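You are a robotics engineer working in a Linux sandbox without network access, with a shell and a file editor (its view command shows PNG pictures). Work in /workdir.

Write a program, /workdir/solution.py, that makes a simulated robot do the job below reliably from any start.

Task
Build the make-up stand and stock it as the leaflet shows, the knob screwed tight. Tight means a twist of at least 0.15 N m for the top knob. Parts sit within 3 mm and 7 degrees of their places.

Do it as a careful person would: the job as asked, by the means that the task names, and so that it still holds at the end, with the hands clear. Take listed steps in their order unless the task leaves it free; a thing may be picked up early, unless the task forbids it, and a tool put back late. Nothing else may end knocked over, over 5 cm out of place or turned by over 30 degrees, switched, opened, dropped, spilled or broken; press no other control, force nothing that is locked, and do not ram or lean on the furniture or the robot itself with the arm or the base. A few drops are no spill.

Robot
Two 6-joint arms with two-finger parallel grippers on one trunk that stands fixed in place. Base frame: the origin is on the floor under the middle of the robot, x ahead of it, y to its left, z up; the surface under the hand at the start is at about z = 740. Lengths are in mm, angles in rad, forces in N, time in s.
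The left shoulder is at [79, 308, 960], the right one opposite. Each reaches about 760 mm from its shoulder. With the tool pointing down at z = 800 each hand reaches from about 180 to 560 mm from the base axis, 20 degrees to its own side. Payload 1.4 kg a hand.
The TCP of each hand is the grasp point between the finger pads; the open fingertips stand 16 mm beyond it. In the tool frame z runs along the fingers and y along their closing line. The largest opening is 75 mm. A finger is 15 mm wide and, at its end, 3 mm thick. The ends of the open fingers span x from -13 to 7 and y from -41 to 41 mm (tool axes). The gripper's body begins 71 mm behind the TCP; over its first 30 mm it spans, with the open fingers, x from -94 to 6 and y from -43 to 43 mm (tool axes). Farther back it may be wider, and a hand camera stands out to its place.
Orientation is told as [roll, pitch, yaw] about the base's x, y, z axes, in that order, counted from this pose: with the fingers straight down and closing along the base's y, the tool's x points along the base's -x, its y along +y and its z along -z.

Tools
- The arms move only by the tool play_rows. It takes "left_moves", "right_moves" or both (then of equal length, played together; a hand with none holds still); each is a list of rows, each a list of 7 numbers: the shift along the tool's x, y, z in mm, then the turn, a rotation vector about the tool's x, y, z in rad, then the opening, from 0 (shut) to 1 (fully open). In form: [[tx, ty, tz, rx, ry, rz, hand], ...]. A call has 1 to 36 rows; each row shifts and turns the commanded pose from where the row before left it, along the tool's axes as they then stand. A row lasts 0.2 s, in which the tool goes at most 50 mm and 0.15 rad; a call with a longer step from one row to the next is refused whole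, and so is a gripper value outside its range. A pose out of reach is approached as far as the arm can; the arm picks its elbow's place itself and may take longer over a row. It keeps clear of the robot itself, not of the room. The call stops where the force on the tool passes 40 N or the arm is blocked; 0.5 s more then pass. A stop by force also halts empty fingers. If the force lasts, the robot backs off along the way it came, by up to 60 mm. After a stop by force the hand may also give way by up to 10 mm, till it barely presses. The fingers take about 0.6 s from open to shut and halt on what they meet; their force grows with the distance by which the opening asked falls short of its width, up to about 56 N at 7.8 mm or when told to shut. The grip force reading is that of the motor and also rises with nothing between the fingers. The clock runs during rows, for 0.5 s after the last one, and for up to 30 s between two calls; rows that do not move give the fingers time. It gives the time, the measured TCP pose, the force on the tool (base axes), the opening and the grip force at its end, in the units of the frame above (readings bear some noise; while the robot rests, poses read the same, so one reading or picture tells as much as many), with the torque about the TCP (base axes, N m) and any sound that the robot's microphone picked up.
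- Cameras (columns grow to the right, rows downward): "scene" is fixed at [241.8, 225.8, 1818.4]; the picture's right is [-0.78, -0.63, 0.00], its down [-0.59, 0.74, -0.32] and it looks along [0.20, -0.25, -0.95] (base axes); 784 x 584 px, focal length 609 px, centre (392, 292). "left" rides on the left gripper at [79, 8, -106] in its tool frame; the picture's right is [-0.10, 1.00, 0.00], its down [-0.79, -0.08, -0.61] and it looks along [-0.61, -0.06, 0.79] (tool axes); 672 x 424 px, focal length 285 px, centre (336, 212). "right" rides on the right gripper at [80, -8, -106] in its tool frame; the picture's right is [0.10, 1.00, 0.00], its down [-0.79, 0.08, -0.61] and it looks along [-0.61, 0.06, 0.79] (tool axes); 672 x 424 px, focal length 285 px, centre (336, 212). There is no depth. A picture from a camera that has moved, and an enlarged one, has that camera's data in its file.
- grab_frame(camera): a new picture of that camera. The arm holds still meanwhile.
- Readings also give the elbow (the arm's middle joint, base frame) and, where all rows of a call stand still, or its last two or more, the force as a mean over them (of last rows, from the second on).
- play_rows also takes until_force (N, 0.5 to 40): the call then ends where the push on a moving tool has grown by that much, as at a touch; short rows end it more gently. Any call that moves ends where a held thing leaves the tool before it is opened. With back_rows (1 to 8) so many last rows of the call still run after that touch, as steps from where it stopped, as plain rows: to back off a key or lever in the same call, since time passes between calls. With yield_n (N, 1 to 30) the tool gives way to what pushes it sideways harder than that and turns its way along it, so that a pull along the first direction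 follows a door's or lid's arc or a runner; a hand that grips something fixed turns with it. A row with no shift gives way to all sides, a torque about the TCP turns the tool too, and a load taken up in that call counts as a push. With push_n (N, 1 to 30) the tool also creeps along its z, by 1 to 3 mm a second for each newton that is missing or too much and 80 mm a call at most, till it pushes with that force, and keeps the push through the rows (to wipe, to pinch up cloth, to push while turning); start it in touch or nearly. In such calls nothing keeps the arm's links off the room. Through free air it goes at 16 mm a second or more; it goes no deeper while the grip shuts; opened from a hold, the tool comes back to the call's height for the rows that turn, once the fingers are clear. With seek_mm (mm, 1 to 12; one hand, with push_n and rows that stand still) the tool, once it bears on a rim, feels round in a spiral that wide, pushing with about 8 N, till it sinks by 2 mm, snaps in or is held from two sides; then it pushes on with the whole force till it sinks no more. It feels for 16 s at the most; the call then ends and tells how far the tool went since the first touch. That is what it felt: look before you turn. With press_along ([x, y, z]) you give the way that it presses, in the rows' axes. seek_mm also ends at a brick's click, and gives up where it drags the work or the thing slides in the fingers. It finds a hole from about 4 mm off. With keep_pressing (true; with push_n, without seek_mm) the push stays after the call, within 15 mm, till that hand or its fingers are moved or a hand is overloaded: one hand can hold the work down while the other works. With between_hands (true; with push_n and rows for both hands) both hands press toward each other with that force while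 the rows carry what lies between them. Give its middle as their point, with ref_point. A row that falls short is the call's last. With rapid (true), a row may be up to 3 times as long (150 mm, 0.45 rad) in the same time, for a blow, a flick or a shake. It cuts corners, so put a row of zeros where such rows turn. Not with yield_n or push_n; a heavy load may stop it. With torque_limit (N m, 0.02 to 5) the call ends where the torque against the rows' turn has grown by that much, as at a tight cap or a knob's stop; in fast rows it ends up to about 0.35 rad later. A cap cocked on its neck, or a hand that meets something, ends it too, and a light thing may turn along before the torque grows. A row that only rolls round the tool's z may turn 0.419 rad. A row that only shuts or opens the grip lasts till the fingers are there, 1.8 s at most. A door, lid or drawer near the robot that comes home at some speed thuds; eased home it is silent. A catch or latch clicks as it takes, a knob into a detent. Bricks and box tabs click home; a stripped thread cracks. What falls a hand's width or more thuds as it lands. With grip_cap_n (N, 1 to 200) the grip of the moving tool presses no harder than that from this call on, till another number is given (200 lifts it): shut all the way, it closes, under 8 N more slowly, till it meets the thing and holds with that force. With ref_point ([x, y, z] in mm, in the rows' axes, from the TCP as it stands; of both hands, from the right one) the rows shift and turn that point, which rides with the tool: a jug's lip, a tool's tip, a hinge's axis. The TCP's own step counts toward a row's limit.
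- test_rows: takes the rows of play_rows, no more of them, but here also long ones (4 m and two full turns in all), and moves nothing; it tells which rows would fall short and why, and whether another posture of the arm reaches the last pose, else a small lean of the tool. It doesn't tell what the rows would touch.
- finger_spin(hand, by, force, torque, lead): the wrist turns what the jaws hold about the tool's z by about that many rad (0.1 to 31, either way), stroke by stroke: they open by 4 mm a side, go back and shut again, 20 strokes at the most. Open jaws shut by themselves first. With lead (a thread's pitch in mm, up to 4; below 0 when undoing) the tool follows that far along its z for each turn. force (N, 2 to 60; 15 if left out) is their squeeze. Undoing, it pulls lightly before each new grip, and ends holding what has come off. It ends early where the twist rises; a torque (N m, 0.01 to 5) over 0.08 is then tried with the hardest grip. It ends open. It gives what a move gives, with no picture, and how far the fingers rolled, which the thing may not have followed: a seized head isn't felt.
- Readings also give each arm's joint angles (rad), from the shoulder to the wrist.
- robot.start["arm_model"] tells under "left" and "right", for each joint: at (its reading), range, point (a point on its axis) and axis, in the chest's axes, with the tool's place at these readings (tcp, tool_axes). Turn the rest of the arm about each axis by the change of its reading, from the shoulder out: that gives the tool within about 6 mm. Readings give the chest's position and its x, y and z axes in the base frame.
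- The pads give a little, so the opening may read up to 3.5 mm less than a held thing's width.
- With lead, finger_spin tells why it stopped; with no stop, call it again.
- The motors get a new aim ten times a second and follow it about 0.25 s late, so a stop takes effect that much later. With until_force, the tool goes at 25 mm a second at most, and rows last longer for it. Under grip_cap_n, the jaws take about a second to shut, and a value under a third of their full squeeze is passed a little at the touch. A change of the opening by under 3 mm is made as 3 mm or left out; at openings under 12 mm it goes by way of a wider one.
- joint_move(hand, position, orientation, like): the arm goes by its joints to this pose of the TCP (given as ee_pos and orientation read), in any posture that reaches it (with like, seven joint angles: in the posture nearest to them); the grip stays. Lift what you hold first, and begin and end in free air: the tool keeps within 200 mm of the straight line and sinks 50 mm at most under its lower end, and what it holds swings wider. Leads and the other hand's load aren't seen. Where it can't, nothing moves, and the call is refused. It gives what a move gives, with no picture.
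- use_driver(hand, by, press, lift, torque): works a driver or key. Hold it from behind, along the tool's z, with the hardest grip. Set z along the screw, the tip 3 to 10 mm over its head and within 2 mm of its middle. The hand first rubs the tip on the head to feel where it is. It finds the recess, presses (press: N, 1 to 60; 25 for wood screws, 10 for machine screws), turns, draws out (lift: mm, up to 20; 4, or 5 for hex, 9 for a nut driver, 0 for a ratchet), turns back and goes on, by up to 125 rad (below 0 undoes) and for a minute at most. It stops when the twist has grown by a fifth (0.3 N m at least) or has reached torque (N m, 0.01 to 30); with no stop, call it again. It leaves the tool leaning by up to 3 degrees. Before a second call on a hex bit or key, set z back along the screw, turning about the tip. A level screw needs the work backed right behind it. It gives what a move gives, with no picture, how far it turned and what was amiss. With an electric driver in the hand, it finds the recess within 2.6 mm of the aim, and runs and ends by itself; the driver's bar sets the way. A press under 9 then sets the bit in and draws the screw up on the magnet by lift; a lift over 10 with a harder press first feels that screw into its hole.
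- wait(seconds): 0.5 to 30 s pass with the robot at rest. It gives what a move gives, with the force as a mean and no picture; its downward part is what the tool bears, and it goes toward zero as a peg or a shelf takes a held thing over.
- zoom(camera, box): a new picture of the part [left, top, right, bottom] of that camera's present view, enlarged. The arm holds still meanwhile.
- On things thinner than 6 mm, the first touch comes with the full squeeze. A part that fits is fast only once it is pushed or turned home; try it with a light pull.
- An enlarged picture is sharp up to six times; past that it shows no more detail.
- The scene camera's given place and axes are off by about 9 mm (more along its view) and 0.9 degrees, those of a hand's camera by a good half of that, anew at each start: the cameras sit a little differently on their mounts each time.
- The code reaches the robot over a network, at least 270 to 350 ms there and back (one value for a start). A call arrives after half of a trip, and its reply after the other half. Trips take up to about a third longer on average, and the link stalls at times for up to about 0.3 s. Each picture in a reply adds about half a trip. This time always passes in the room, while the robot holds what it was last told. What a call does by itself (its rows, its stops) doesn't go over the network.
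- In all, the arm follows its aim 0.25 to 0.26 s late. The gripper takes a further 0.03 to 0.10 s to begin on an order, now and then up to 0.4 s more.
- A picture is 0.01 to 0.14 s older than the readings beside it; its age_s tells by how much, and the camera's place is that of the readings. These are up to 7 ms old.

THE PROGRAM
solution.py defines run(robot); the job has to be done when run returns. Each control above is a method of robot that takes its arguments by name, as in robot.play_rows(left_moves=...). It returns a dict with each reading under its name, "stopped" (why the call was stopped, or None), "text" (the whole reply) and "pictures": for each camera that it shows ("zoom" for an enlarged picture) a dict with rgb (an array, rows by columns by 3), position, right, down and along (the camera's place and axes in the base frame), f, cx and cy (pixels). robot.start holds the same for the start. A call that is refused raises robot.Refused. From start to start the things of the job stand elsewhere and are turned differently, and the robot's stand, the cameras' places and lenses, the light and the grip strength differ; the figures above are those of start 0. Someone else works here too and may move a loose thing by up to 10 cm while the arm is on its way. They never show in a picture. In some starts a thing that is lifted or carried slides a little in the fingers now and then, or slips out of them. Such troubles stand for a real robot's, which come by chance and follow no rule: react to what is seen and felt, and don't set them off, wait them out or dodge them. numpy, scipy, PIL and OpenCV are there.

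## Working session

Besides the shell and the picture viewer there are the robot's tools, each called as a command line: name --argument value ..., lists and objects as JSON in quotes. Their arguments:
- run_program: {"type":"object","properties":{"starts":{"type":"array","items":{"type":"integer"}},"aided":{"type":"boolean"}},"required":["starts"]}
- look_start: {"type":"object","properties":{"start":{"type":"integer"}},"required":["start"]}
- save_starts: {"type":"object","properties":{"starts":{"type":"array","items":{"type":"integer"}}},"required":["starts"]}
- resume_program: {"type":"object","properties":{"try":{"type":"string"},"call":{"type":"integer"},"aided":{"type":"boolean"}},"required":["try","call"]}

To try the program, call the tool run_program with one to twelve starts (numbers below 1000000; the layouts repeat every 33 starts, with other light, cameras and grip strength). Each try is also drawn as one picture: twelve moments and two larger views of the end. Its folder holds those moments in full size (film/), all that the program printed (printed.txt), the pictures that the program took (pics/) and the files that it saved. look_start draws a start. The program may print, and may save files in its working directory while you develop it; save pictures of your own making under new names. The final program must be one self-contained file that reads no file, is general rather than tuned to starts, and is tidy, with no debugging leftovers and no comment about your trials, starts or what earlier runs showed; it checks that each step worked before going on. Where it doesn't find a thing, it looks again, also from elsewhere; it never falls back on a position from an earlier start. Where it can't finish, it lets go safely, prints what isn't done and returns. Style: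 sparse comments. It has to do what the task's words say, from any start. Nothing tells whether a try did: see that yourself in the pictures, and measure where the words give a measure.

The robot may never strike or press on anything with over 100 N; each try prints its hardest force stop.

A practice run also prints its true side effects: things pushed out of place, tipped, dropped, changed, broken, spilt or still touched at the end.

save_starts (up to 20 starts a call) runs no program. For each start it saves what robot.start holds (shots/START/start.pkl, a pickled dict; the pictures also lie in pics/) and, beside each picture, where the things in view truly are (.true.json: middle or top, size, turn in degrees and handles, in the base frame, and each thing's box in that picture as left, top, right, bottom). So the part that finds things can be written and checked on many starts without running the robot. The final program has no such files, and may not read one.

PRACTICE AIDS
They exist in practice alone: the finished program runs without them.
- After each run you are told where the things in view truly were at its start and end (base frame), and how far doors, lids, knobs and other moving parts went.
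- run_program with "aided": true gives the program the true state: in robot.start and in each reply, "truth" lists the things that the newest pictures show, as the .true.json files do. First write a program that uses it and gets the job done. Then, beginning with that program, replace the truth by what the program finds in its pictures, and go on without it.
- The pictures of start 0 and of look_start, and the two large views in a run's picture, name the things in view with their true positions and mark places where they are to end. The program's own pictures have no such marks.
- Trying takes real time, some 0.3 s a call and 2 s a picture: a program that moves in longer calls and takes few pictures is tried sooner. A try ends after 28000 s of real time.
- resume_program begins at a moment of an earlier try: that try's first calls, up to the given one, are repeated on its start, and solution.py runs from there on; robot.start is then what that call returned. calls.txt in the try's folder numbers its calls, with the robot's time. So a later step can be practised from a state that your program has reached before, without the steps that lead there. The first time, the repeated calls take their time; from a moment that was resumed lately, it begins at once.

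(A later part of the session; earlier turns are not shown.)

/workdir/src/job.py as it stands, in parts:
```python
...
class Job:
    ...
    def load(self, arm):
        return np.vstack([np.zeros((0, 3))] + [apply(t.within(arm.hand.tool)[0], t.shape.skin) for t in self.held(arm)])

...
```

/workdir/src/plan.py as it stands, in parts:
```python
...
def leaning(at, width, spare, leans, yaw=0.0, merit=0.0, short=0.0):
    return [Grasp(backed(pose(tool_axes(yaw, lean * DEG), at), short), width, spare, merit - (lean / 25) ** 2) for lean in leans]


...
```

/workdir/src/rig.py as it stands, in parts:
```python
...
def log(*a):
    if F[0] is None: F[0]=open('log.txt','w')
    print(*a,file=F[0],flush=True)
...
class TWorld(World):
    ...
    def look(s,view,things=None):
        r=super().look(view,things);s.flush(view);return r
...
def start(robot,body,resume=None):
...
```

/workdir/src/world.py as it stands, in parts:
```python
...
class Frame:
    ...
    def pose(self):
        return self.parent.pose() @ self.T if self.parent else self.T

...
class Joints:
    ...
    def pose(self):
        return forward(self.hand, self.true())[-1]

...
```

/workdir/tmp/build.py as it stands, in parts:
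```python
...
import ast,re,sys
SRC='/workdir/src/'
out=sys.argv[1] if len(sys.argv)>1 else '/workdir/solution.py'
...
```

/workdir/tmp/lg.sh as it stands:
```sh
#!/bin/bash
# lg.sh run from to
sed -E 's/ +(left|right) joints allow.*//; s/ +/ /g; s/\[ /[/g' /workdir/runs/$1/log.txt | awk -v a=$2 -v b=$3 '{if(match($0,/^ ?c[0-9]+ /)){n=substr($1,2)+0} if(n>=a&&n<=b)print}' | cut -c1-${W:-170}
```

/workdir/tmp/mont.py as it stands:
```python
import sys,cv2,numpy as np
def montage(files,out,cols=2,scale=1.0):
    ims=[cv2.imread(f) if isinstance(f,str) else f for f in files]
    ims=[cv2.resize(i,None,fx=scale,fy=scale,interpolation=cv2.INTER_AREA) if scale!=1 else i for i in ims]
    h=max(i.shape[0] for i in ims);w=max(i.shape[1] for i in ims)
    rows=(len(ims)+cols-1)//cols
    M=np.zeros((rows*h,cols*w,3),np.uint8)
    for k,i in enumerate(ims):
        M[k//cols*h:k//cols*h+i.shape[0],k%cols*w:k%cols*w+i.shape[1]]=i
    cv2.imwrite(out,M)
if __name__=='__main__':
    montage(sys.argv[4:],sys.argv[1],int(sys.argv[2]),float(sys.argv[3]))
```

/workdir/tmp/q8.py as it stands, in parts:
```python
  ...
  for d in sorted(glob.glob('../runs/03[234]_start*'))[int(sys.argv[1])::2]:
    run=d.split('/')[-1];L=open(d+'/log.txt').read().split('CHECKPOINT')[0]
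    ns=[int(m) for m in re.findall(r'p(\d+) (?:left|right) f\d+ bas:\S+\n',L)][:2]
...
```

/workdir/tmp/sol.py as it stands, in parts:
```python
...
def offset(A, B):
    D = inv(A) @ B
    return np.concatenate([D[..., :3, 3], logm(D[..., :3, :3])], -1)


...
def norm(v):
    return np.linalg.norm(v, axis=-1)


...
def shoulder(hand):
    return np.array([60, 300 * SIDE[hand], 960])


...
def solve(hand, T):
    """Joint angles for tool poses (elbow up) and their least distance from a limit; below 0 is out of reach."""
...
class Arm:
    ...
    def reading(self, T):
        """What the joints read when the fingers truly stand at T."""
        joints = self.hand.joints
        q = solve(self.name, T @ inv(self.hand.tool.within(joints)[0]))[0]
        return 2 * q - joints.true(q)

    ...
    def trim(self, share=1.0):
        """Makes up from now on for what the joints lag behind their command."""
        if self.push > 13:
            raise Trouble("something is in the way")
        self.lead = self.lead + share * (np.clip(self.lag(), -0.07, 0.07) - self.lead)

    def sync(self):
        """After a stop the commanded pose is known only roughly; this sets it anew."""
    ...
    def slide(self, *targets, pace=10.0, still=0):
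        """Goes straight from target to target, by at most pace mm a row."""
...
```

```bash
cd /workdir; R=runs/034_start43; python tmp/mont.py tmp/a.png 3 0.8 $R/ov/153.jpg $R/ov/155.jpg $R/ov/156.jpg $R/ov/158.jpg $R/ov/161.jpg $R/ov/162.jpg; W=230 tmp/lg.sh 034_start43 400 470 | cut -c1-230
```

```text
 c401 t665 play l n16 [238.6 469.4 991.9] F [2.9 2. 1.7] tz -0.02 gap 74.8 0.0 
 c402 t670 play r n20 [512.1 -123.7 938.9] F [2.4 0.4 3. ] tz 0.02 gap 75.0 0.2 
 p166 right f545 lar:0.19/191/s4/d17.3 bas:0.41/76/s4/d6.5 pan:0.00/36/s0/d0.6 jar:0.07/82/s0/d1.0 jar:0.27/78/s2/d11.3 jar:0.07/82/s0/d1.0 jar:0.08/83/s0/d1.4 jar:0.17/66/s9/d20.0 jar:0.27/78/s2/d11.3
## c403 t670 confirm 0.00 [-0.2 -0.1 0.2]
## c403 t670 review jar
 c404 t672 play r n4 [532.6 -63.6 943.5] F [-8.1 -4.7 -2. ] tz -0.02 gap 75.0 0.1 
 p167 right f501 lar:0.20/189/s5/d15.2 bas:0.34/67/s2/d5.7 pan:0.00/36/s0/d0.0 jar:0.38/73/s2/d11.9 jar:0.38/73/s2/d11.9 jar:0.39/54/s2/d8.5 jar:0.42/62/s5/d9.7
## c405 t672 confirm 0.00 [-0.4 0.3 0.2]
 c406 t679 play r n22 [69.2 -532.4 989. ] F [0. -4.3 2. ] tz -0.05 gap 75.0 0.0 
 c407 t682 play l n14 [516.1 103.4 949.4] F [-6.8 1.9 -1.5] tz 0.0 gap 74.8 0.1 
 p168 left f543 lar:0.16/193/s10/d22.5 bas:0.20/55/s5/d11.0 pan:0.00/33/s0/d0.5 jar:0.35/51/s15/d23.5
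## c408 t682 confirm 0.00 [-0.4 0.3 0.2]
CHECKPOINT 408 real 1197
 p169 scene f716 rac:0.93/72/s1/d0.7 sma:0.98/523/s1/d2.1 bas:0.02/55/s1/d7.0 kno:1.00/46/s0/d0.3 jar:0.82/95/s0/d0.8 var:0.90/87/s0/d0.7 var:0.91/87/s0/d0.9 var:0.85/87/s0/d0.6 var:0.77/86/s0/d0.2 lip:0.82/94/s0/d0.2 lip:0.83/96/
 c410 t686 play l n5 [572.1 95.1 975.4] F [-9.2 4.1 -3.6] tz 0.02 gap 12.1 0.2 
 p170 left f285 lar:0.21/121/s4/d11.8 sma:0.99/359/s3/d2.3 kno:1.00/50/s1/d0.9 pan:0.00/33/s0/d0.3 var:0.79/80/s1/d0.6 lip:0.89/96/s1/d0.8 lip:0.88/96/s1/d0.8
 c412 t688 play l n5 [528.2 133.1 896.1] F [7.6 -4.2 0.4] tz 0.0 gap 74.8 0.0 
 p171 left f285 lar:0.21/115/s6/d15.3 sma:0.98/467/s2/d1.5 bas:0.10/42/s1/d3.5 kno:0.96/52/s0/d0.4 var:0.78/88/s0/d0.3 lip:0.88/89/s0/d0.8 lip:0.86/96/s0/d0.8
## c414 t688 examine -0.04/37 -0.07/118 -0.10/63 -0.10/33 -0.12/62 -0.12/88 -0.12/47 -0.13/86
 c415 t693 play l n5 [528.3 68.5 975.5] F [-9. 4.8 -3.2] tz -0.01 gap 12.1 0.1 
 p173 left f285 lar:0.19/202/s7/d18.3 sma:1.00/502/s3/d1.8 bas:0.37/35/s4/d9.7 kno:1.00/50/s0/d0.6 pan:0.00/18/s0/d0.6 var:0.76/88/s1/d0.8 lip:0.87/94/s0/d0.5 lip:0.85/96/s0/d0.7
 c417 t696 play l n5 [549.5 84.9 872.5] F [-4.1 1.3 0.2] tz 0.09 gap 75.0 0.0 
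 p174 left f285 lar:0.18/146/s5/d10.6 sma:0.99/509/s3/d1.9 pan:0.00/33/s0/d1.3 var:0.79/73/s1/d0.9 lip:0.89/96/s0/d0.6 lip:0.87/93/s0/d0.8
## c419 t696 examine 0.65/86 0.65/4 0.64/94 0.59/76 0.59/96 0.59/84 0.57/77 0.56/22
 c420 t704 play l n8 [496.1 67.4 887.2] F [9.7 -5.1 1.4] tz -0.08 gap 75.0 0.1 
 p176 left f285 lar:0.19/116/s3/d9.5 rac:0.83/161/s1/d1.9 sma:1.00/267/s5/d2.6 kno:1.00/50/s0/d0.3 pan:0.00/25/s0/d0.2 var:0.90/86/s0/d0.3
## c422 t704 examine 0.37/1 0.24/93 0.21/89 0.20/91 0.19/36 0.19/32 0.18/73 0.15/44
 c423 t713 play l n15 [496. 122.4 904.7] F [10.3 -3.2 1. ] tz 0.07 gap 75.0 0.1 
 p178 left f285 lar:0.21/58/s1/d9.5 sma:0.98/494/s1/d1.3 kno:1.00/29/s0/d0.3 var:0.81/86/s0/d0.3 lip:0.81/96/s0/d0.3 lip:0.84/96/s0/d0.6 lip:0.85/80/s0/d0.5 lip:0.82/33/s0/d0.5
## c425 t713 examine 0.48/0 0.47/0 0.18/93 0.17/91 0.17/89 0.17/89 0.17/91 0.16/88
## c425 t713 found panel [506.1 112.6 794.3] 0.2157848467967919
 c426 t722 play l n18 [241.6 470.4 991.1] F [2.5 3.4 1.6] tz -0.08 gap 75.0 0.1 
 c427 t727 play r n21 [528. -117. 963.6] F [-8.5 -4.6 -3. ] tz 0.03 gap 12.1 0.1 
 p180 right f285 lar:0.20/182/s11/d16.9 rac:0.69/127/s4/d5.4 sma:1.00/155/s1/d0.9 bas:0.58/38/s0/d5.5 kno:0.98/48/s0/d0.6 pan:0.00/30/s0/d0.0 pan:0.83/64/s2/d2.1 var:0.86/87/s0/d0.6 lip:0.89/96/s1/d0.8
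 c429 t730 play r n8 [395.6 50.8 888.3] F [5.9 7. 0.6] tz 0.07 gap 75.0 0.0 
 p181 right f285 lar:0.20/189/s10/d23.6 rac:0.56/85/s5/d4.8 sma:0.99/87/s6/d2.9 bas:0.48/61/s0/d2.2 pan:0.62/48/s0/d0.4 jar:0.85/95/s4/d1.9 var:0.83/86/s2/d0.9 var:0.88/58/s1/d0.7 var:0.86/86/s1/d0.5 lip:0.86/72/s2/d0.9
## c431 t730 examine 0.69/91 0.69/89 0.68/91 0.68/89 0.62/6 0.55/5 0.54/1 0.46/63
 c432 t736 play r n8 [471.7 -35.1 926.4] F [4.5 1.9 1. ] tz -0.06 gap 75.0 0.0 
 p183 right f285 lar:0.31/101/s13/d16.2 rac:0.74/183/s2/d5.6 pan:0.88/64/s0/d0.4 jar:0.94/16/s0/d0.6 var:0.60/86/s1/d0.9 var:0.85/88/s1/d0.7 var:0.91/86/s1/d0.7 lip:0.81/96/s0/d0.5
## c434 t736 examine 0.51/0 0.35/93 0.34/86 0.33/88 0.33/90 0.33/90 0.30/91 0.23/90
 c435 t744 play r n15 [361.2 72.3 932.7] F [1.1 0. -2.2] tz 0.02 gap 75.0 0.0 
 p185 right f285 lar:0.22/170/s8/d21.4 rac:0.80/152/s2/d3.5 sma:0.98/511/s4/d3.2 bas:0.42/64/s1/d5.6 kno:1.00/50/s0/d0.6 pan:0.00/17/s0/d0.0 pan:0.42/64/s0/d0.1 var:0.88/86/s1/d0.7 var:0.65/52/s1/d0.6 lip:0.84/96/s0/d0.7 lip:0.86/
## c437 t744 examine 0.50/0 0.34/91 0.24/88 0.23/92 0.21/90 0.18/90 0.18/90 0.17/90
## c437 t744 found panel [453.3 72.2 796.6] 0.43155420799567434
 c438 t754 play r n23 [72.6 -535. 991. ] F [1.4 -1.8 0.8] tz -0.04 gap 75.0 0.1 
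 c439 t758 play l n15 [531.1 96.7 972.9] F [-9. 3.1 -2.9] tz -0.02 gap 12.1 0.1 
 p187 left f285 lar:0.20/200/s9/d18.9 sma:1.00/510/s1/d1.1 bas:0.14/29/s1/d2.9 kno:0.98/50/s0/d0.6 pan:0.00/24/s0/d0.0 pan:1.00/21/s0/d0.4 var:0.83/86/s1/d0.6 lip:0.84/96/s0/d0.7 lip:0.86/95/s0/d0.7
 c441 t761 play l n10 [337.4 340.5 942.6] F [5.2 1. 1.3] tz -0.03 gap 12.1 0.2 
 p188 left f285 lar:0.09/177/s10/d20.0 rac:0.96/167/s2/d2.7 sma:0.98/46/s12/d5.6 bas:0.10/61/s0/d2.8 kno:0.81/52/s9/d5.7 pan:0.00/31/s0/d0.0 pan:0.50/64/s0/d0.5 pan:0.45/56/s2/d1.2 jar:0.77/95/s0/d0.5 var:0.82/88/s1/d0.3 var:0.83/
 c443 t765 play l n9 [375.9 65.2 868.1] F [-5.2 4.3 0. ] tz 0.05 gap 74.8 0.1 
 p189 left f285 lar:0.05/59/s0/d2.7 sma:0.97/392/s3/d1.4 kno:1.00/52/s0/d0.6 pan:0.53/43/s1/d0.6 pan:0.65/55/s1/d1.0 var:0.86/77/s2/d1.1 var:0.87/61/s6/d2.4 lip:0.86/92/s1/d0.5 lip:0.81/62/s0/d0.6 lip:0.88/96/s0/d0.5
## c445 t765 examine 0.51/1 0.12/88 0.12/90 -0.01/88 -0.02/116 -0.02/100 -0.02/180 -0.03/110
 c446 t771 play l n9 [387.3 48.8 884. ] F [-5.3 5.5 -0.6] tz -0.08 gap 74.8 0.0 
 p191 left f285 lar:0.24/54/s11/d8.0 rac:0.81/172/s5/d3.8 sma:0.99/510/s2/d2.0 kno:1.00/50/s0/d0.4 pan:0.62/47/s0/d0.2 pan:0.72/64/s0/d0.4 var:0.86/86/s1/d0.5 var:0.81/53/s0/d0.3 var:0.80/46/s0/d0.3 lip:1.00/19/s0/d0.2 lip:0.86/86
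## c448 t771 examine 0.52/2 0.51/2 0.43/1 0.42/1 0.28/3 0.27/3 -0.00/100 -0.07/82
 c449 t779 play l n15 [404.8 97.8 880.7] F [0.5 -2.7 -0.8] tz 0.08 gap 74.8 0.1 
 p193 left f285 lar:0.19/145/s8/d13.6 sma:0.97/241/s4/d2.7 bas:0.29/17/s0/d1.0 kno:0.96/26/s0/d0.4 pan:0.00/31/s0/d0.0 pan:0.75/64/s2/d0.9 pan:0.47/57/s1/d0.3 var:0.80/79/s4/d1.2 var:0.94/32/s2/d1.4 lip:0.86/94/s0/d0.2 lip:0.81/70
## c451 t779 found jar [414. 85.5 776.4] 1.643867008602429
 c452 t783 play l n10 [396.5 148.8 868.4] F [2.9 -2.3 -0.1] tz -0.03 gap 74.8 0.1 
 p195 left f285 lar:0.14/176/s7/d20.7 sma:0.98/177/s2/d2.1 kno:0.95/21/s0/d0.1 pan:0.41/64/s0/d0.2 pan:0.39/31/s0/d0.3 jar:0.54/87/s0/d0.8 var:0.93/15/s0/d0.1 var:0.84/86/s1/d0.8 var:0.86/86/s1/d0.8 lip:0.91/96/s1/d0.6 lip:0.76/21
## c454 t783 examine 0.43/3 0.40/1 0.34/1 -0.01/79 -0.01/91 -0.01/23 -0.04/80 -0.05/89
 c455 t789 play l n9 [407. 120.7 882.5] F [-4.6 3.8 -0.6] tz -0.05 gap 74.8 0.0 
 p197 left f285 lar:0.10/153/s6/d20.3 rac:0.85/127/s3/d2.8 sma:1.00/229/s1/d1.7 kno:1.00/50/s0/d0.4 pan:0.00/31/s0/d0.9 pan:0.28/36/s0/d0.2 pan:0.88/50/s0/d0.4 jar:0.83/89/s1/d0.9 jar:0.76/95/s0/d0.2 var:0.85/86/s1/d0.5 var:0.34/3
## c457 t789 examine 0.41/2 0.41/1 0.39/1 0.39/1 0.38/1 0.37/3 0.25/3 0.11/11
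 c458 t797 play l n15 [413.2 174.8 880.7] F [4.8 -1.3 -0.1] tz 0.07 gap 74.8 0.0 
 p199 left f285 lar:0.23/26/s1/d6.4 sma:0.82/442/s0/d0.5 pan:0.29/35/s0/d0.1 pan:0.47/64/s0/d0.3 jar:0.13/95/s0/d0.5 var:0.84/88/s0/d0.3 var:0.72/75/s1/d0.6 var:1.00/17/s2/d1.5 lip:0.89/96/s1/d0.5 lip:0.70/54/s0/d0.2 lip:1.00/22/s
## c460 t797 examine 0.43/1 0.42/1 0.42/1 0.40/1 0.39/1 0.39/1 0.38/1 0.36/1
## c460 t797 found jar [422.8 162.7 776.7] 0.7380556003697591
## c460 t797 MOVE panel [506.1 115.4] left lean 15 score 36 to [500.4 468.4 747.8]
 c461 t804 play l n11 [500. 101.3 873.6] F [-1.1 1.1 1.6] tz -0.02 gap 19.1 0.0 
 p201 left f285 lar:0.12/48/s0/d5.2 sma:0.99/508/s2/d1.5 kno:1.00/50/s1/d0.7 pan:0.66/89/s1/d0.8 pan:0.75/64/s1/d0.5 jar:0.83/24/s0/d0.3 var:0.85/34/s0/d0.3 lip:0.89/81/s0/d0.4 lip:0.88/96/s0/d0.8
## c462 t804 seen True [0.8 0. 0.1]
 c463 t806 play l n4 [502.8 99. 850.1] F [5.8 -2.3 0.7] tz -0.1 gap 19.1 0.1 
 p202 left f445 pan:0.56/89/s4/d6.8
 c465 t809 play l n5 [517. 94.2 826.8] F [-10.3 4.2 -0.7] tz -0.05 gap 19.1 0.0 
## c465 t809 at grasp [-4.1 -2.1 -0.7] [-0.5 -1.4 -0. ]
 c466 t811 play l n6 [510.8 98.3 826.3] F [-7.5 3.9 0.2] tz 0.01 gap 19.1 0.0 
## c466 t811 at grasp [2.6 1. -1.9] [-0.4 0.5 -0.3]
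 c467 t813 play l n6 [513.1 95.9 824.2] F [-5.8 2.4 1.7] tz -0.01 gap 19.1 0.1 
## c467 t813 at grasp [0.4 -1.1 0.7] [-0.1 0.2 -0.3]
 c468 t814 play l n1 [513.2 96.2 823.5] F [6.2 -3.6 3.9] tz -0.01 gap 4.0 60.1 
## c468 t814 gap 4.0 of 5
 c469 t816 play l n6 [512.5 96.2 845.4] F [0.7 -0.1 -3.5] tz 0.0 gap 4.0 60.3 
 p203 left f382 pan*:0.53/59/s5/d2.1
```

View /workdir/tmp/a.png

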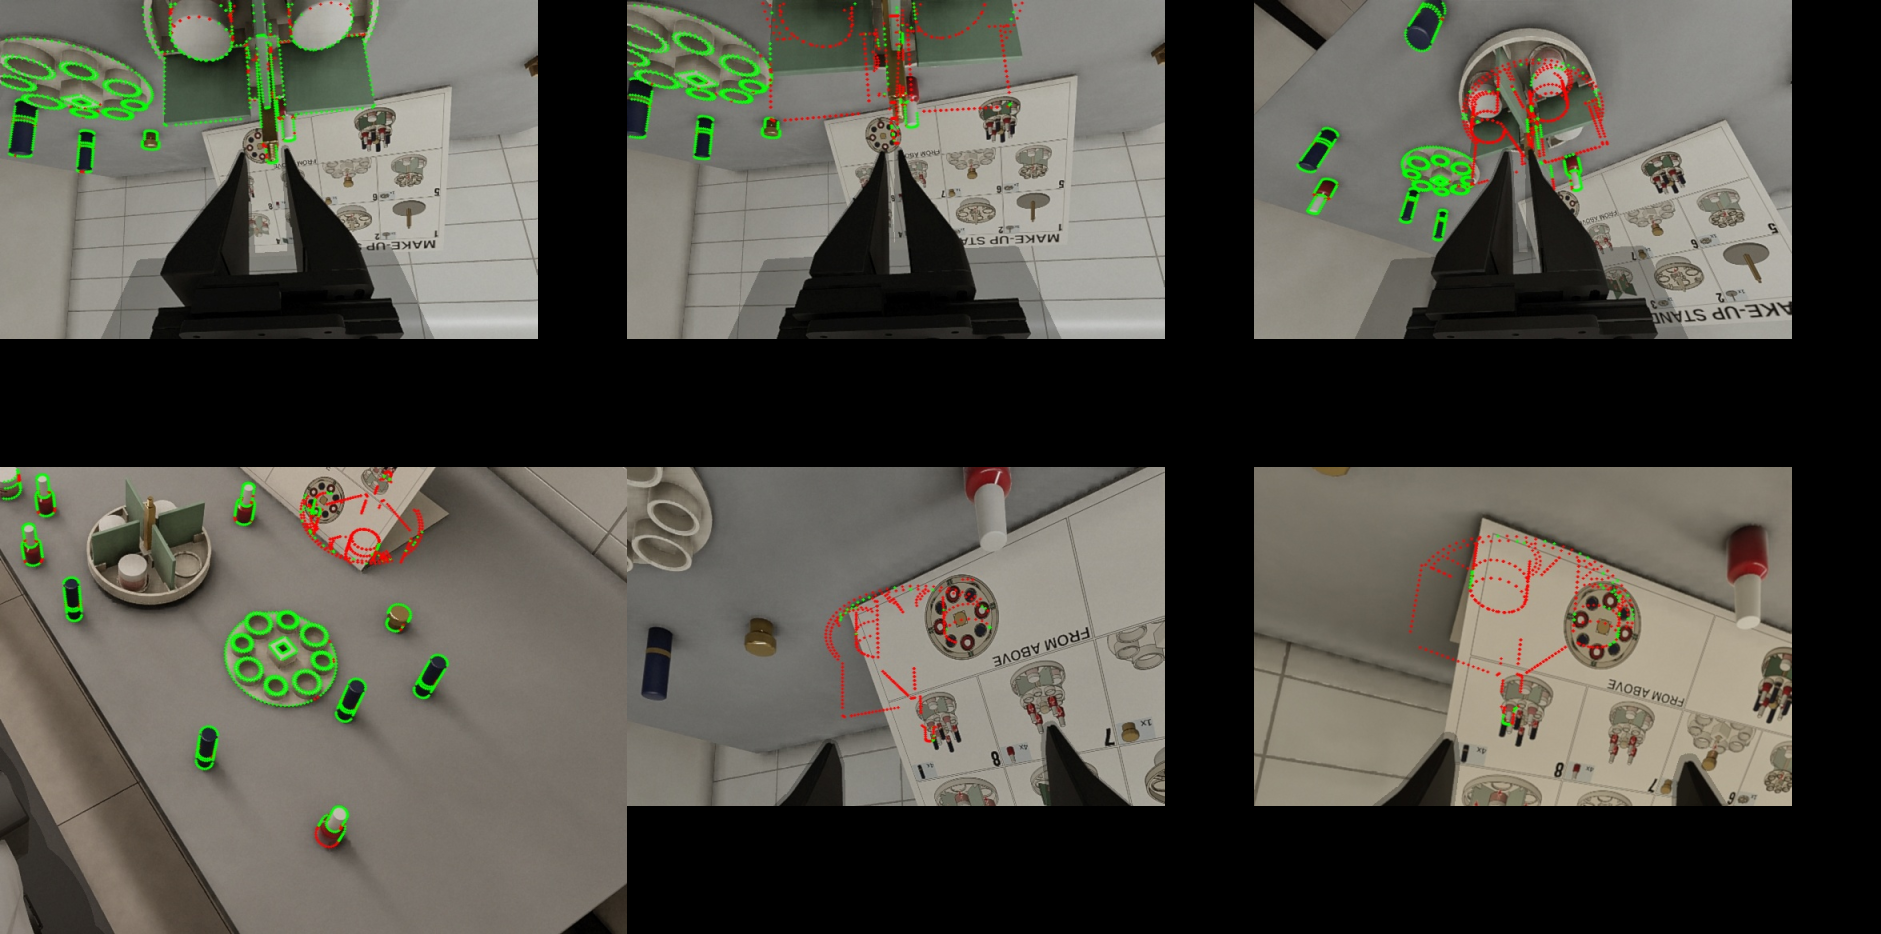

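```bash
cd /workdir
cat > tmp/w1.py <<'E'
import sys,re,glob,pickle
sys.path.insert(0,'/workdir/src')
from rig import *
def nums(s): return [float(x) for x in re.findall(r'-?\d+\.?\d*',s)]
for d in sorted(sum([glob.glob(f'/workdir/runs/{r}*') for r in sys.argv[1:]],[])):
    L=open(d+'/log.txt').read().split('\n');mv=None;look=None;k=0
    for i,l in enumerate(L):
        if 'CHECKPOINT' in l: ck=int(l.split()[1])
        if ' MOVE ' in l: mv=l;k=0;cks=ck
        if l.startswith('##') and ' look ' in l: look=l
        if l.startswith('##') and ' again' in l: k=0
        if l.startswith('##') and ' wedge ' in l:
            k+=1
            if k>1: continue
            j,_=pickle.load(open(f'{d}/ck/{cks}.pkl','rb'));b=j.world.one('base').pose()[:2,3]
            to=np.array(nums(mv.split(' to ')[1])[:2]);hand='left' if 'left' in mv else 'right';out=to-shoulder(hand)[:2]
            ang=np.degrees(np.arccos(np.dot(out,to-b)/norm(out)/norm(to-b)))
            nx=[];n=1
            for m in L[i+1:]:
                if m.startswith('##') and ' look ' in m and n==1: nx.append(nums(m.split('[')[1])[:3])
                if m.startswith('##') and ' wedge ' in m: n+=1
                if m.startswith('##') and (' put ' in m or 'again' in m or 'TROUBLE' in m): end=m.split()[3];break
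            w=l.split('wedge')[1].replace('] [','|').split('|')
            print(d[-7:].replace('tart',''),l.split()[1],'ang%3.0f r%3.0f'%(ang,norm(out)),'l'+mv.split('lean ')[1].split()[0],look.split()[4][0],'pre',nums(look.split('[')[1])[:3],'pitch',nums(look.split('[')[2])[1],'sh',nums(w[0])[0],'->',nums(w[1]),'then',[(x[0],x[2]) for x in nx],n,end)
E
OMP_NUM_THREADS=1 python tmp/w1.py 034 | sort -t g -k2 | awk '{print}' | cut -c1-190
```

```text
s43 c113 ang 18 r509 l22 F pre [-0.2, -0.6, 10.0] pitch 0.2 sh 4.5 -> [4.7, -1.1, 13.8] then [(3.4, 6.7), (3.3, 5.6), (2.9, 2.9)] 1 put
s43 c96 ang 18 r509 l22 F pre [-0.6, -0.5, 9.9] pitch -0.1 sh 4.5 -> [9.8, -3.0, 15.9] then [(10.4, 10.8)] 4 again
s51 c814 ang 19 r561 l34 F pre [-0.2, -0.4, 9.7] pitch 0.1 sh 4.5 -> [11.9, -3.0, 18.3] then [(11.1, 12.9)] 4 again
s51 c797 ang 19 r561 l34 F pre [-0.6, -0.5, 8.0] pitch 0.1 sh 4.5 -> [9.9, -1.5, 14.8] then [(12.9, 11.7)] 4 again
s51 c854 ang 19 r561 l34 F pre [-0.9, 0.6, 7.6] pitch 0.2 sh 4.5 -> [4.4, -0.0, 11.1] then [(2.4, 4.2)] 1 put
s51 c839 ang 19 r561 l34 F pre [-1.1, -0.4, 8.2] pitch 0.1 sh 4.5 -> [10.4, -2.6, 18.3] then [(9.0, 13.6)] 1 again
s48 c462 ang 24 r514 l28 F pre [-0.8, -0.2, 8.1] pitch 0.1 sh 4.5 -> [4.0, -0.2, 12.6] then [(2.1, 7.3), (1.5, 2.3)] 1 put
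s48 c443 ang 24 r514 l28 F pre [0.8, -0.5, 10.1] pitch -0.4 sh 3.7 -> [8.0, -3.4, 14.7] then [(8.9, 12.5)] 2 again
s41 c122 ang 28 r488 l22 F pre [-0.4, -0.3, 10.4] pitch 0.3 sh 4.5 -> [2.9, -1.8, 9.8] then [(1.0, 3.6)] 1 put
s41 c105 ang 28 r488 l22 F pre [0.4, -0.3, 10.6] pitch -0.2 sh 4.1 -> [8.0, -1.9, 14.3] then [(7.7, 11.7)] 4 again
s48 c141 ang 28 r513 l22 F pre [-0.1, 0.0, 10.6] pitch 0.1 sh 4.5 -> [10.2, -2.2, 15.5] then [(9.9, 12.6)] 4 again
s48 c107 ang 28 r513 l22 F pre [-0.2, -0.7, 10.0] pitch -0.3 sh 4.5 -> [8.8, -4.0, 15.0] then [(8.7, 12.1)] 2 again
s48 c119 ang 28 r513 l22 F pre [-1.6, -0.5, 9.0] pitch 0.2 sh 4.5 -> [8.7, -5.1, 15.7] then [(9.0, 12.2)] 4 again
s17 c178 ang 32 r496 l22 F pre [-0.8, 0.4, 9.8] pitch -0.2 sh 4.5 -> [5.1, -0.2, 11.8] then [(3.3, 7.4), (2.8, 3.9)] 1 put
s40 c113 ang 32 r538 l28 F pre [-1.4, 0.0, 9.9] pitch 0.1 sh 4.5 -> [8.1, -3.4, 14.5] then [(7.9, 11.0)] 4 again
s40 c134 ang 32 r538 l28 F pre [0.4, -1.1, 11.3] pitch -0.2 sh 4.1 -> [8.1, -3.1, 17.3] then [(9.3, 13.8)] 1 again
s40 c144 ang 32 r538 l28 F pre [0.4, 0.1, 9.9] pitch -0.1 sh 4.1 -> [9.5, -3.9, 17.3] then [(8.7, 13.8)] 1 again
s40 c91 ang 32 r538 l28 F pre [0.9, -0.1, 10.0] pitch -0.1 sh 3.6 -> [9.1, -3.1, 16.0] then [(7.6, 12.8)] 4 again
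s40 c340 ang 32 r539 l28 F pre [-0.5, -0.4, 6.2] pitch -0.0 sh 4.5 -> [3.7, -0.3, 13.2] then [(2.2, 7.9), (1.8, 4.2)] 1 put
s13 c420 ang 33 r429 l15 T pre [-0.3, -0.4, 10.5] pitch 0.1 sh 4.5 -> [5.3, -1.3, 11.5] then [(4.0, 6.8), (3.6, 4.0)] 1 put
s13 c267 ang 33 r430 l15 F pre [0.2, -0.8, 9.1] pitch 0.5 sh 4.3 -> [3.6, -3.3, 10.6] then [(4.5, 8.6), (3.2, 1.7)] 1 put
s42 c161 ang 33 r535 l28 F pre [-0.3, -0.0, 9.6] pitch -0.3 sh 4.5 -> [5.6, -0.9, 11.2] then [(2.6, 3.9)] 1 put
s13 c329 ang 34 r429 l15 F pre [0.7, -0.0, 9.7] pitch -0.3 sh 3.8 -> [4.8, 0.3, 11.6] then [(3.6, 7.1), (3.1, 4.2), (2.1, 6.2)] 1 TROUBLE
s33 c169 ang 34 r541 l34 F pre [-0.5, -0.0, 11.0] pitch -0.1 sh 4.5 -> [5.5, 0.1, 9.9] then [(3.1, 4.9)] 1 put
s13 c167 ang 47 r433 l15 F pre [1.3, 1.1, 9.2] pitch -0.2 sh 3.2 -> [2.0, -0.1, 10.6] then [(1.6, 5.0), (1.8, 3.4)] 1 put
s37 c232 ang 47 r543 l34 F pre [-0.0, -0.3, 7.5] pitch -0.2 sh 4.5 -> [10.4, 4.3, 17.9] then [(6.0, 14.6), (10.7, 11.6)] 4 again
s37 c253 ang 47 r543 l34 F pre [-0.3, 0.9, 8.5] pitch 0.0 sh 4.5 -> [8.4, 6.0, 18.9] then [(3.7, 14.9)] 1 again
s37 c263 ang 47 r543 l34 F pre [-0.5, 0.0, 8.8] pitch 0.3 sh 4.5 -> [5.6, 0.8, 13.3] then [(3.7, 6.7), (3.2, 3.3)] 1 put
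s33 c217 ang 49 r534 l34 F pre [-1.1, 0.9, 10.8] pitch -0.2 sh 4.5 -> [4.0, 0.9, 9.0] then [(0.7, 3.5)] 1 put
s13 c216 ang 50 r419 l0 T pre [-1.1, 3.8, 8.1] pitch 0.9 sh 4.5 -> [5.6, 2.4, 10.7] then [(1.4, 6.8)] 3 put
s17 c215 ang 51 r484 l15 T pre [1.3, 0.3, 9.6] pitch -0.1 sh 3.2 -> [4.9, 1.1, 11.5] then [(3.5, 6.0), (3.2, 3.7)] 1 put
s40 c211 ang 54 r525 l28 F pre [0.1, -0.1, 11.3] pitch -0.1 sh 4.4 -> [5.1, 1.7, 13.1] then [(3.8, 9.2), (3.1, 5.0)] 1 put
s41 c177 ang 55 r471 l15 F pre [-2.0, 0.8, 8.4] pitch 0.1 sh 4.5 -> [2.3, 0.6, 9.9] then [(-0.6, 6.7), (-0.4, 6.1)] 2 put
s48 c496 ang 59 r494 l22 F pre [1.0, -0.1, 9.3] pitch -0.2 sh 3.5 -> [3.7, 1.2, 12.2] then [(2.2, 7.1), (2.9, 4.0)] 1 put
s43 c197 ang 65 r478 l15 F pre [0.6, 0.5, 9.9] pitch -0.2 sh 3.9 -> [4.5, 1.3, 13.1] then [(3.2, 7.0), (2.9, 3.1)] 1 put
s51 c966 ang 66 r533 l34 F pre [0.1, -0.0, 9.8] pitch -0.2 sh 4.4 -> [5.1, 6.4, 17.2] then [(5.3, 12.3)] 3 again
s51 c1038 ang 66 r533 l34 F pre [1.0, -2.1, 9.9] pitch -0.2 sh 3.4 -> [7.1, 7.4, 16.1] then [(8.7, 14.8)] 1 again
s51 c982 ang 66 r533 l34 F pre [1.4, 0.6, 9.2] pitch -0.0 sh 3.1 -> [6.4, 8.5, 17.8] then [(6.1, 14.2)] 1 again
s51 c1018 ang 66 r533 l34 T pre [-0.9, 0.1, 10.5] pitch 0.5 sh 4.5 -> [3.8, 1.3, 11.6] then [(3.0, 8.4)] 4 again
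s43 c290 ang103 r447 l0 T pre [0.3, 0.6, 9.3] pitch 0.0 sh 4.2 -> [3.9, -0.7, 11.4] then [(2.6, 5.1)] 1 put
s51 c885 ang104 r500 l22 T pre [-0.4, 0.2, 10.9] pitch -0.1 sh 4.5 -> [3.6, -0.3, 8.9] then [(1.7, 4.3)] 1 put
s48 c549 ang111 r453 l22 T pre [-0.3, -0.1, 11.0] pitch 0.2 sh 4.5 -> [2.7, -0.7, 9.1] then [(1.2, 4.3)] 1 put
s41 c73 ang114 r424 l22 T pre [-0.3, -0.4, 10.8] pitch 0.3 sh 4.5 -> [2.4, -1.0, 10.1] then [(1.6, 4.9)] 1 put
_s5 c641 ang116 r507 l22 T pre [-0.0, -0.0, 8.6] pitch 0.3 sh 4.5 -> [1.8, -0.5, 10.8] then [(2.2, 7.7), (1.7, 5.7), (2.3, 3.1)] 1 put
s42 c89 ang116 r516 l22 T pre [-1.1, -0.6, 8.8] pitch 0.3 sh 4.5 -> [0.8, -0.1, 11.1] then [(1.4, 6.6), (0.9, 3.3)] 1 put
s36 c109 ang118 r546 l34 T pre [1.7, -0.3, 8.9] pitch 0.2 sh 2.8 -> [1.4, -1.7, 9.9] then [(1.5, 5.4), (1.5, 3.5)] 1 put
s40 c269 ang119 r472 l22 T pre [-0.5, 0.2, 10.0] pitch 0.1 sh 4.5 -> [3.0, -0.5, 8.0] then [(1.5, 3.7)] 1 put
s42 c190 ang121 r468 l22 T pre [-1.9, 0.3, 9.2] pitch 0.3 sh 4.5 -> [0.9, 0.5, 9.1] then [(-0.8, 7.1), (-1.5, 6.3)] 2 put
s17 c98 ang121 r504 l22 T pre [0.5, 0.5, 11.4] pitch 0.3 sh 4.0 -> [2.7, -0.4, 9.3] then [(1.5, 5.5), (1.1, 3.0)] 1 put
s13 c128 ang123 r374 l22 T pre [1.2, -0.3, 9.6] pitch -0.0 sh 3.3 -> [0.9, -0.2, 10.8] then [(1.0, 6.9), (1.0, 4.5)] 1 put
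s33 c98 ang124 r502 l22 T pre [-0.5, -0.4, 10.1] pitch 0.2 sh 4.5 -> [2.3, -1.3, 7.4] then [(1.6, 5.1)] 1 put
s37 c96 ang125 r562 l34 T pre [-0.1, -0.4, 11.4] pitch 0.2 sh 4.5 -> [1.0, -1.0, 11.4] then [(1.4, 5.3), (1.1, 5.0), (0.7, 2.3)] 1 put
s13 c92 ang138 r368 l15 T pre [0.6, 0.5, 10.7] pitch -0.2 sh 3.9 -> [2.9, 1.5, 9.7] then [(1.6, 5.5), (1.1, 2.7)] 1 put
s37 c176 ang138 r475 l22 T pre [1.3, 0.2, 8.9] pitch 0.2 sh 3.2 -> [1.6, 0.8, 8.4] then [(1.2, 5.2), (0.9, 2.9)] 1 put
s37 c132 ang138 r552 l28 T pre [0.6, -0.5, 11.2] pitch 0.3 sh 3.9 -> [1.5, 0.7, 8.6] then [(0.9, 5.0)] 1 put
s33 c123 ang139 r496 l22 T pre [-0.7, -0.2, 9.3] pitch 0.3 sh 4.5 -> [1.7, 1.8, 8.3] then [(1.4, 4.4)] 1 put
_s5 c789 ang142 r486 l22 T pre [0.9, 0.4, 10.4] pitch -0.5 sh 3.6 -> [3.6, 1.4, 8.4] then [(2.1, 3.8)] 1 put
s17 c131 ang142 r492 l22 T pre [0.6, 0.4, 10.6] pitch 0.1 sh 3.9 -> [1.8, 0.8, 9.4] then [(1.8, 5.5), (1.9, 5.2), (1.6, 2.1)] 1 put
s40 c241 ang144 r457 l15 T pre [0.5, -0.1, 11.2] pitch -0.0 sh 4.0 -> [2.0, 0.5, 10.3] then [(1.4, 7.1), (0.8, 4.5)] 1 put
_s5 c720 ang145 r487 l34 T pre [0.2, 0.6, 11.3] pitch -0.4 sh 4.3 -> [2.9, 1.3, 9.3] then [(2.0, 6.2), (1.7, 3.5)] 1 put
s36 c142 ang145 r530 l28 T pre [-0.7, 0.5, 9.7] pitch 0.1 sh 4.5 -> [2.8, 0.6, 9.4] then [(1.6, 6.1), (1.1, 2.2)] 1 put
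s36 c252 ang146 r516 l28 T pre [1.2, 0.1, 10.8] pitch -0.1 sh 3.3 -> [2.5, 1.9, 9.1] then [(1.8, 4.8)] 1 put
s36 c188 ang146 r522 l34 T pre [-1.0, 0.1, 10.7] pitch 0.5 sh 4.5 -> [1.6, 1.0, 9.5] then [(1.1, 6.3), (0.8, 2.8)] 1 put
s41 c148 ang147 r403 l22 T pre [-0.5, -0.0, 10.7] pitch 0.3 sh 4.5 -> [1.3, 0.7, 8.9] then [(1.1, 5.4), (0.7, 2.2)] 1 put
s48 c75 ang147 r429 l40 T pre [0.0, 0.2, 10.2] pitch -0.1 sh 4.5 -> [1.3, 1.7, 9.0] then [(0.9, 5.6), (0.8, 2.9)] 1 put
s42 c117 ang147 r498 l22 T pre [-1.5, -0.7, 11.1] pitch 0.5 sh 4.5 -> [1.6, 0.9, 9.4] then [(1.4, 7.0), (1.1, 3.9)] 1 put
_s5 c673 ang148 r488 l22 T pre [0.4, -0.2, 8.1] pitch -0.1 sh 4.1 -> [3.3, 1.9, 9.7] then [(2.4, 6.3), (1.8, 3.7)] 1 put
s51 c1124 ang157 r469 l22 T pre [-0.3, 0.6, 9.0] pitch 0.1 sh 4.5 -> [0.8, 1.0, 8.5] then [(1.1, 5.3), (1.0, 4.4)] 1 put
s43 c144 ang159 r415 l22 T pre [-0.2, -0.5, 9.6] pitch -0.4 sh 4.5 -> [1.8, 1.2, 8.6] then [(1.4, 5.7), (1.2, 3.4)] 1 put
s51 c914 ang159 r470 l22 T pre [0.6, 0.1, 9.2] pitch -0.1 sh 3.9 -> [1.4, 0.9, 9.3] then [(1.6, 5.9), (1.5, 4.6)] 1 put
```

```bash
cd /workdir; ls runs/034_start48 | head -20; sed -n 105,112p runs/034_start48/calls.txt | cut -c1-400; W=200 tmp/lg.sh 034_start48 96 112; cat src/kin.py
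```

```text
calls.txt
ck
film
film.png
lay.pkl
log.txt
ov
pics
printed.txt
snap
solution.py
105 195.8 s play_rows
106 196.2 s zoom
107 198.5 s play_rows
108 200.1 s play_rows
109 200.5 s zoom
110 202.8 s play_rows
111 204.5 s play_rows
112 204.8 s zoom
 c97 t185 play l n4 [541.4 105.9 855.3] F [12.3 -4.9 0.2] tz 0.03 gap 3.9 56.3 
 c98 t187 play l n6 [547.3 99.7 846.9] F [4. -1.8 -1.2] tz 0.06 gap 3.9 56.0 
 c99 t189 play l n6 [544.7 101.4 848.4] F [5.5 -3.1 -0.7] tz 0.09 gap 3.9 56.2 
 p43 left f445 lar:0.97/259/s6/d2.3 bas:0.82/78/s1/d0.4 pan*:1.00/23/s1/d0.5
## c100 t189 look True True [-0.4 0.9 22. ] [0. -0.2 0.3]
 c101 t192 play l n5 [544.5 99.6 839.8] F [-8.6 3.1 -1.2] tz 0.04 gap 3.9 55.6 
 p44 left f445 lar:0.93/267/s2/d1.5 bas:0.86/78/s0/d0.2
## c102 t192 look False True [-0.4 -0.8 13.5] [-0.2 -0.2 0.2]
 c103 t194 play l n2 [544.6 99.8 838.6] F [2.2 -0.7 1.8] tz 0.06 gap 3.9 55.2 
 p45 left f445 lar:0.94/264/s1/d0.5 bas:0.91/76/s0/d0.2
## c104 t194 look False True [-0.2 -0.7 12.5] [-0.2 -0.3 0.3]
 c105 t196 play l n3 [544.6 99.9 836.1] F [1.7 -0.6 2.9] tz 0.05 gap 3.9 56.7 
 p46 left f449 lar:0.94/267/s0/d0.4 bas:0.92/72/s0/d0.2
## c106 t196 look False True [-0.2 -0.7 10. ] [-0.2 -0.3 0.3]
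 c107 t198 play l n6 [552.5 97.9 841.2] F [-11. 5.2 -1.4] tz 0.07 gap 3.9 56.0 
## c107 t198 wedge [4.5 0.4] [8.8 -4. 15. ]
 c108 t200 play l n4 [553.5 98.1 838.1] F [5.1 -3.2 7.6] tz 0.06 gap 3.9 56.1 
 p47 left f445 lar:0.66/225/s4/d1.1 bas:0.52/69/s2/d0.4 pan*:0.95/22/s0/d0.2
## c109 t200 look False True [8.7 -4.7 12.1] [-0.9 -1.5 0.6]
 c110 t203 play l n6 [554.9 101.1 843. ] F [1.8 -0.7 0.5] tz 0.04 gap 3.9 56.2 
## c110 t203 wedge [5.5 2.7] [10.7 -0.7 16.9]
 c111 t204 play l n4 [554.2 101.3 839.6] F [-6. 3.4 5.9] tz 0.07 gap 3.9 55.6 
 p48 left f445 lar:0.93/227/s7/d1.4 bas:0.78/65/s0/d0.2 pan*:1.00/24/s0/d0.3
## c112 t204 look True True [9.8 -1.2 14.1] [-0.6 -1.5 0.5]
## c112 t204 again
from collections import namedtuple

import numpy as np
from scipy.spatial.transform import Rotation as Rot

DOWN = np.diag([-1.0, 1.0, -1.0])
UP = np.array([0.0, 0.0, 1.0])
SIDE = {"left": 1.0, "right": -1.0}
DEG = np.pi / 180


def about(axis, a):
    i, j = (axis + 1) % 3, (axis + 2) % 3
    R = np.zeros(np.shape(a) + (3, 3))
    R[..., axis, axis] = 1
    R[..., i, i] = R[..., j, j] = np.cos(a)
    R[..., j, i] = np.sin(a)
    R[..., i, j] = -R[..., j, i]
    return R


def rx(a):
    return about(0, a)


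def ry(a):
    return about(1, a)


def rz(a):
    return about(2, a)


def pose(R=None, p=(0, 0, 0)):
    R = np.eye(3) if R is None else R
    T = np.zeros(np.broadcast_shapes(R.shape[:-2], np.shape(p)[:-1]) + (4, 4))
    T[..., :3, :3], T[..., :3, 3], T[..., 3, 3] = R, p, 1
    return T


def inv(T):
    R = np.swapaxes(T[..., :3, :3], -1, -2)
    return pose(R, -(R @ T[..., :3, 3:])[..., 0])


def apply(T, pts):
    if T.ndim == 2:
        return np.asarray(pts, float) @ T[:3, :3].T + T[:3, 3]
    return np.asarray(pts, float) @ np.swapaxes(T[..., :3, :3], -1, -2) + T[..., None, :3, 3]


def expm(v):
    return Rot.from_rotvec(np.array(v)).as_matrix()


def logm(R):
    return Rot.from_matrix(R).as_rotvec()


def nudge(T, x):
    x = np.asarray(x, float)
    return T @ pose(expm(x[..., 3:]), x[..., :3])


def offset(A, B):
    D = inv(A) @ B
    return np.concatenate([D[..., :3, 3], logm(D[..., :3, :3])], -1)


def adjoint(T):
    """Turns a twist in T's own axes into the same motion in its parent's."""
    R = T[:3, :3]
    return np.block([[R, np.cross(T[:3, 3], R.T).T], [np.zeros((3, 3)), R]])


def raised(T, height):
    return pose(None, np.multiply.outer(height, UP)) @ T


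def heading(T):
    return np.arctan2(T[..., 1, 0], T[..., 0, 0])


def tilt(T):
    return np.arccos(np.clip(T[..., 2, 2], -1, 1))


def norm(v):
    return np.linalg.norm(v, axis=-1)


def wrap(a, period=2 * np.pi):
    return (a + period / 2) % period - period / 2


def tool_axes(yaw, lean):
    """Fingers leaning forward by lean from straight down, closing along a level line."""
    return rz(yaw) @ ry(-np.asarray(lean)) @ DOWN


def read_pose(reply, hand):
    r, p, y = reply[hand + "_orientation"]
    return pose(rz(y) @ ry(p) @ rx(r) @ DOWN, reply[hand + "_ee_pos"])


LOW = np.array([-2.58, -1.535, 0.035, -1.535, 0.035, -2.059])
HIGH = np.array([3.01, 2.059, 3.054, 1.535, 3.106, 2.059])
UPPER, FORE, WRIST, HAND, OFFSET = 264.0, np.hypot(245.0, 60.0), 74.0, 166.25, 44.0
CRANK = np.arctan2(60.0, 245.0)


def shoulder(hand):
    return np.array([60, 300 * SIDE[hand], 960])


def forward(hand, q):
    """Frames of the six joints' links and of the tool."""
    s, q = SIDE[hand], np.moveaxis(np.asarray(q), -1, 0)
    T1 = pose(rz(-s * q[0]), shoulder(hand))
    T2 = T1 @ pose(ry(q[1]), (20, 0, 0))
    T3 = T2 @ pose(ry(q[2] - np.pi / 2), (0, 0, UPPER))
    T4 = T3 @ pose(ry(q[3]), (245, 0, 60))
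    T5 = T4 @ pose(rz(s * (q[4] - np.pi / 2)), (WRIST, 0, 0))
    T6 = T5 @ pose(rx(-s * q[5]))
    return [T1, T2, T3, T4, T5, T6, T6 @ pose(ry(np.pi / 2), (HAND, 0, -OFFSET))]


def solve(hand, T):
    """Joint angles for tool poses (elbow up) and their least distance from a limit; below 0 is out of reach."""
    s = SIDE[hand]
    w = T[..., :3, 3] - HAND * T[..., :3, 2] - OFFSET * T[..., :3, 0] - shoulder(hand)
    turn = np.arctan2(w[..., 1], w[..., 0])
    R = rz(-turn) @ T[..., :3, :3]
    swing = np.arcsin(np.clip(R[..., 1, 2], -1, 1))
    pitch = np.arctan2(-R[..., 2, 2], R[..., 0, 2])
    roll = rz(-swing) @ ry(-pitch) @ R @ ry(-np.pi / 2)
    a = norm(w[..., :2]) - 20 - WRIST * np.cos(pitch)
    b = w[..., 2] + WRIST * np.sin(pitch)
    d = np.hypot(a, b)
    bend = np.arccos(np.clip((d * d - UPPER ** 2 - FORE ** 2) / (2 * UPPER * FORE), -1, 1))
    q1 = np.arctan2(a, b) - np.arctan2(FORE * np.sin(bend), UPPER + FORE * np.cos(bend))
    q2 = bend + CRANK
    q = np.stack([-s * turn, q1, q2, pitch - q1 - q2 + np.pi / 2, np.pi / 2 + s * swing,
                  -s * np.arctan2(roll[..., 2, 1], roll[..., 1, 1])], -1)
    return q, np.minimum(np.minimum(q - LOW, HIGH - q).min(-1) - 0.07, (UPPER + FORE - d) / 100)
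```

```bash
cd /workdir; cat > solution.py <<'E'
import sys;sys.path.insert(0,'/workdir/src')
from rig import *
FR=np.array([.15,.5,.5,.7,.7,.7])*DEG
def body(j):
    D=[]
    for name,cases in(('left',[(510,22,-20),(560,34,20),(540,28,-32),(533,34,-66),(470,22,120)]),('right',[(540,34,47),(500,22,25),(500,22,-145)])):
        arm=j.arms[name];az=SIDE[name]*8*DEG
        for r,lean,ang in cases:
            seat=pose(rz(az+ang*DEG),shoulder(name)*(1,1,0)+rz(az)@(r,0,815))
            G=pose(rz(np.pi*(abs(ang)>90)))@leaning((0,0,63),5,7,[lean])[0].T
            aim=lambda h,x=0.:seat@pose(None,(x,0,h))@TIPPED@G
            miss=lambda:offset(seat,arm.pose()@inv(TIPPED@G))
            if solve(name,aim(31))[1]<0.02: log('skip',r,lean,ang);continue
            def rec(tag): D.append((name,r,lean,ang,S,tag,solve(name,arm.told)[0],arm.hand.joints.q.copy(),miss()))
            arm.sync();arm.lead=np.zeros(6);arm.gap=20.
            arm.slide(aim(70),pace=35);arm.slide(aim(31),pace=12,still=1)
            for S in range(5):
                for k in range(2 if S==0 else 1):
                    arm.trim();arm.slide(aim(30.5),still=0,pace=5);rec('up');arm.slide(aim(21.5),pace=5,still=2);rec('line')
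                lag=np.clip(miss()[2]-21.5,-3,3);h=10.5-lag
                arm.slide(aim(h),pace=3,still=1);rec('sink')
                if miss()[2]>11.5: h-=2.5;arm.slide(aim(h),pace=3,still=1);rec('sink')
                m0=miss();lead=arm.lead.copy();down=np.sign(arm.reading(aim(h))-arm.reading(aim(h+2)))
                dq=arm.reading(aim(h,4.5))-arm.reading(aim(h));rev=np.sign(dq)!=down
                if S==0: arm.slide(aim(h,4.5),pace=2.5,still=1)
                if S in(1,2,3):
                    w={1:np.eye(6)[3],2:np.ones(6)*.6,3:np.ones(6)}[S]
                    arm.lead=lead+2*FR*w*np.sign(dq)*rev;arm.slide(aim(h,4.5),pace=2.5,still=1);arm.lead=lead
                if S==4: arm.slide(aim(h-2.5,4.5),pace=1.5,still=1)
                rec('shift');m1=miss()
                arm.slide(aim(h-6.2,4.5),pace=3,still=1);rec('down');m2=miss()
                log('RES',name,r,lean,ang,S,(m1-m0)[:3],(m2-m0)[:3],np.degrees(dq),rev*1)
                arm.slide(aim(30.5),aim(21.5),pace=5,still=1);rec('line')
            arm.lead=np.zeros(6);arm.slide(aim(70),pace=20)
    pickle.dump(D,open('D.pkl','wb'))
def run(robot): start(robot,body)
E
```

```text
(no output)
```

run_program --starts '[0]'

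```text
start 0: the program ran to its end; ended at 269 s after 151 calls; force stops 0; side effects: none; picture: runs/035_start0/film.png
truly, at the start (base frame, mm): large tier middle [543.0, 198.0, 750.0], turned 12.0 degrees; small tier middle [520.0, -185.0, 753.0], turned -90.0 degrees; divider panel middle [490.0, 382.0, 786.0], turned -97.0 degrees; night cream jar middle [361.0, 344.0, 759.0], turned -86.0 degrees; nail varnish bottle middle [347.0, 53.0, 774.0], turned 119.0 degrees; navy lipstick middle [416.0, -269.0, 776.0], turned -115.0 degrees; divider panel middle [528.0, 377.0, 786.0], turned -97.0 degrees; night cream jar middle [360.0, -74.0, 759.0], turned 33.0 degrees; nail varnish bottle middle [385.0, -196.0, 774.0], turned 22.0 degrees; navy lipstick middle [524.0, -332.0, 776.0], turned -1.0 degrees; divider panel middle [565.0, 372.0, 786.0], turned -97.0 degrees; night cream jar middle [361.0, 141.0, 759.0], turned -1.0 degrees; nail varnish bottle middle [624.0, -293.0, 774.0], turned 109.0 degrees; navy lipstick middle [396.0, -133.0, 776.0], turned -31.0 degrees; divider panel middle [603.0, 367.0, 786.0], turned -97.0 degrees; night cream jar middle [392.0, 230.0, 759.0], turned 29.0 degrees
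truly, at the end (base frame, mm): large tier middle [543.0, 198.0, 750.0], turned 12.0 degrees; small tier middle [520.0, -185.0, 753.0], turned -90.0 degrees; divider panel middle [490.0, 382.0, 786.0], turned -97.0 degrees; night cream jar middle [361.0, 344.0, 759.0], turned -86.0 degrees; nail varnish bottle middle [347.0, 53.0, 774.0], turned 119.0 degrees; navy lipstick middle [416.0, -269.0, 776.0], turned -115.0 degrees; divider panel middle [528.0, 377.0, 786.0], turned -97.0 degrees; night cream jar middle [360.0, -74.0, 759.0], turned 33.0 degrees; nail varnish bottle middle [385.0, -196.0, 774.0], turned 22.0 degrees; navy lipstick middle [524.0, -332.0, 776.0], turned -1.0 degrees; divider panel middle [565.0, 372.0, 786.0], turned -97.0 degrees; night cream jar middle [361.0, 141.0, 759.0], turned -1.0 degrees; nail varnish bottle middle [624.0, -293.0, 774.0], turned 109.0 degrees; navy lipstick middle [396.0, -133.0, 776.0], turned -31.0 degrees; divider panel middle [603.0, 367.0, 786.0], turned -97.0 degrees; night cream jar middle [392.0, 230.0, 759.0], turned 29.0 degrees
missing ['leaflet', 'large tier', 'rack', 'small tier', 'base', 'lipstick', 'varnish', 'jar', 'knob', 'panel'] seated 0 real 260 151 0
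```

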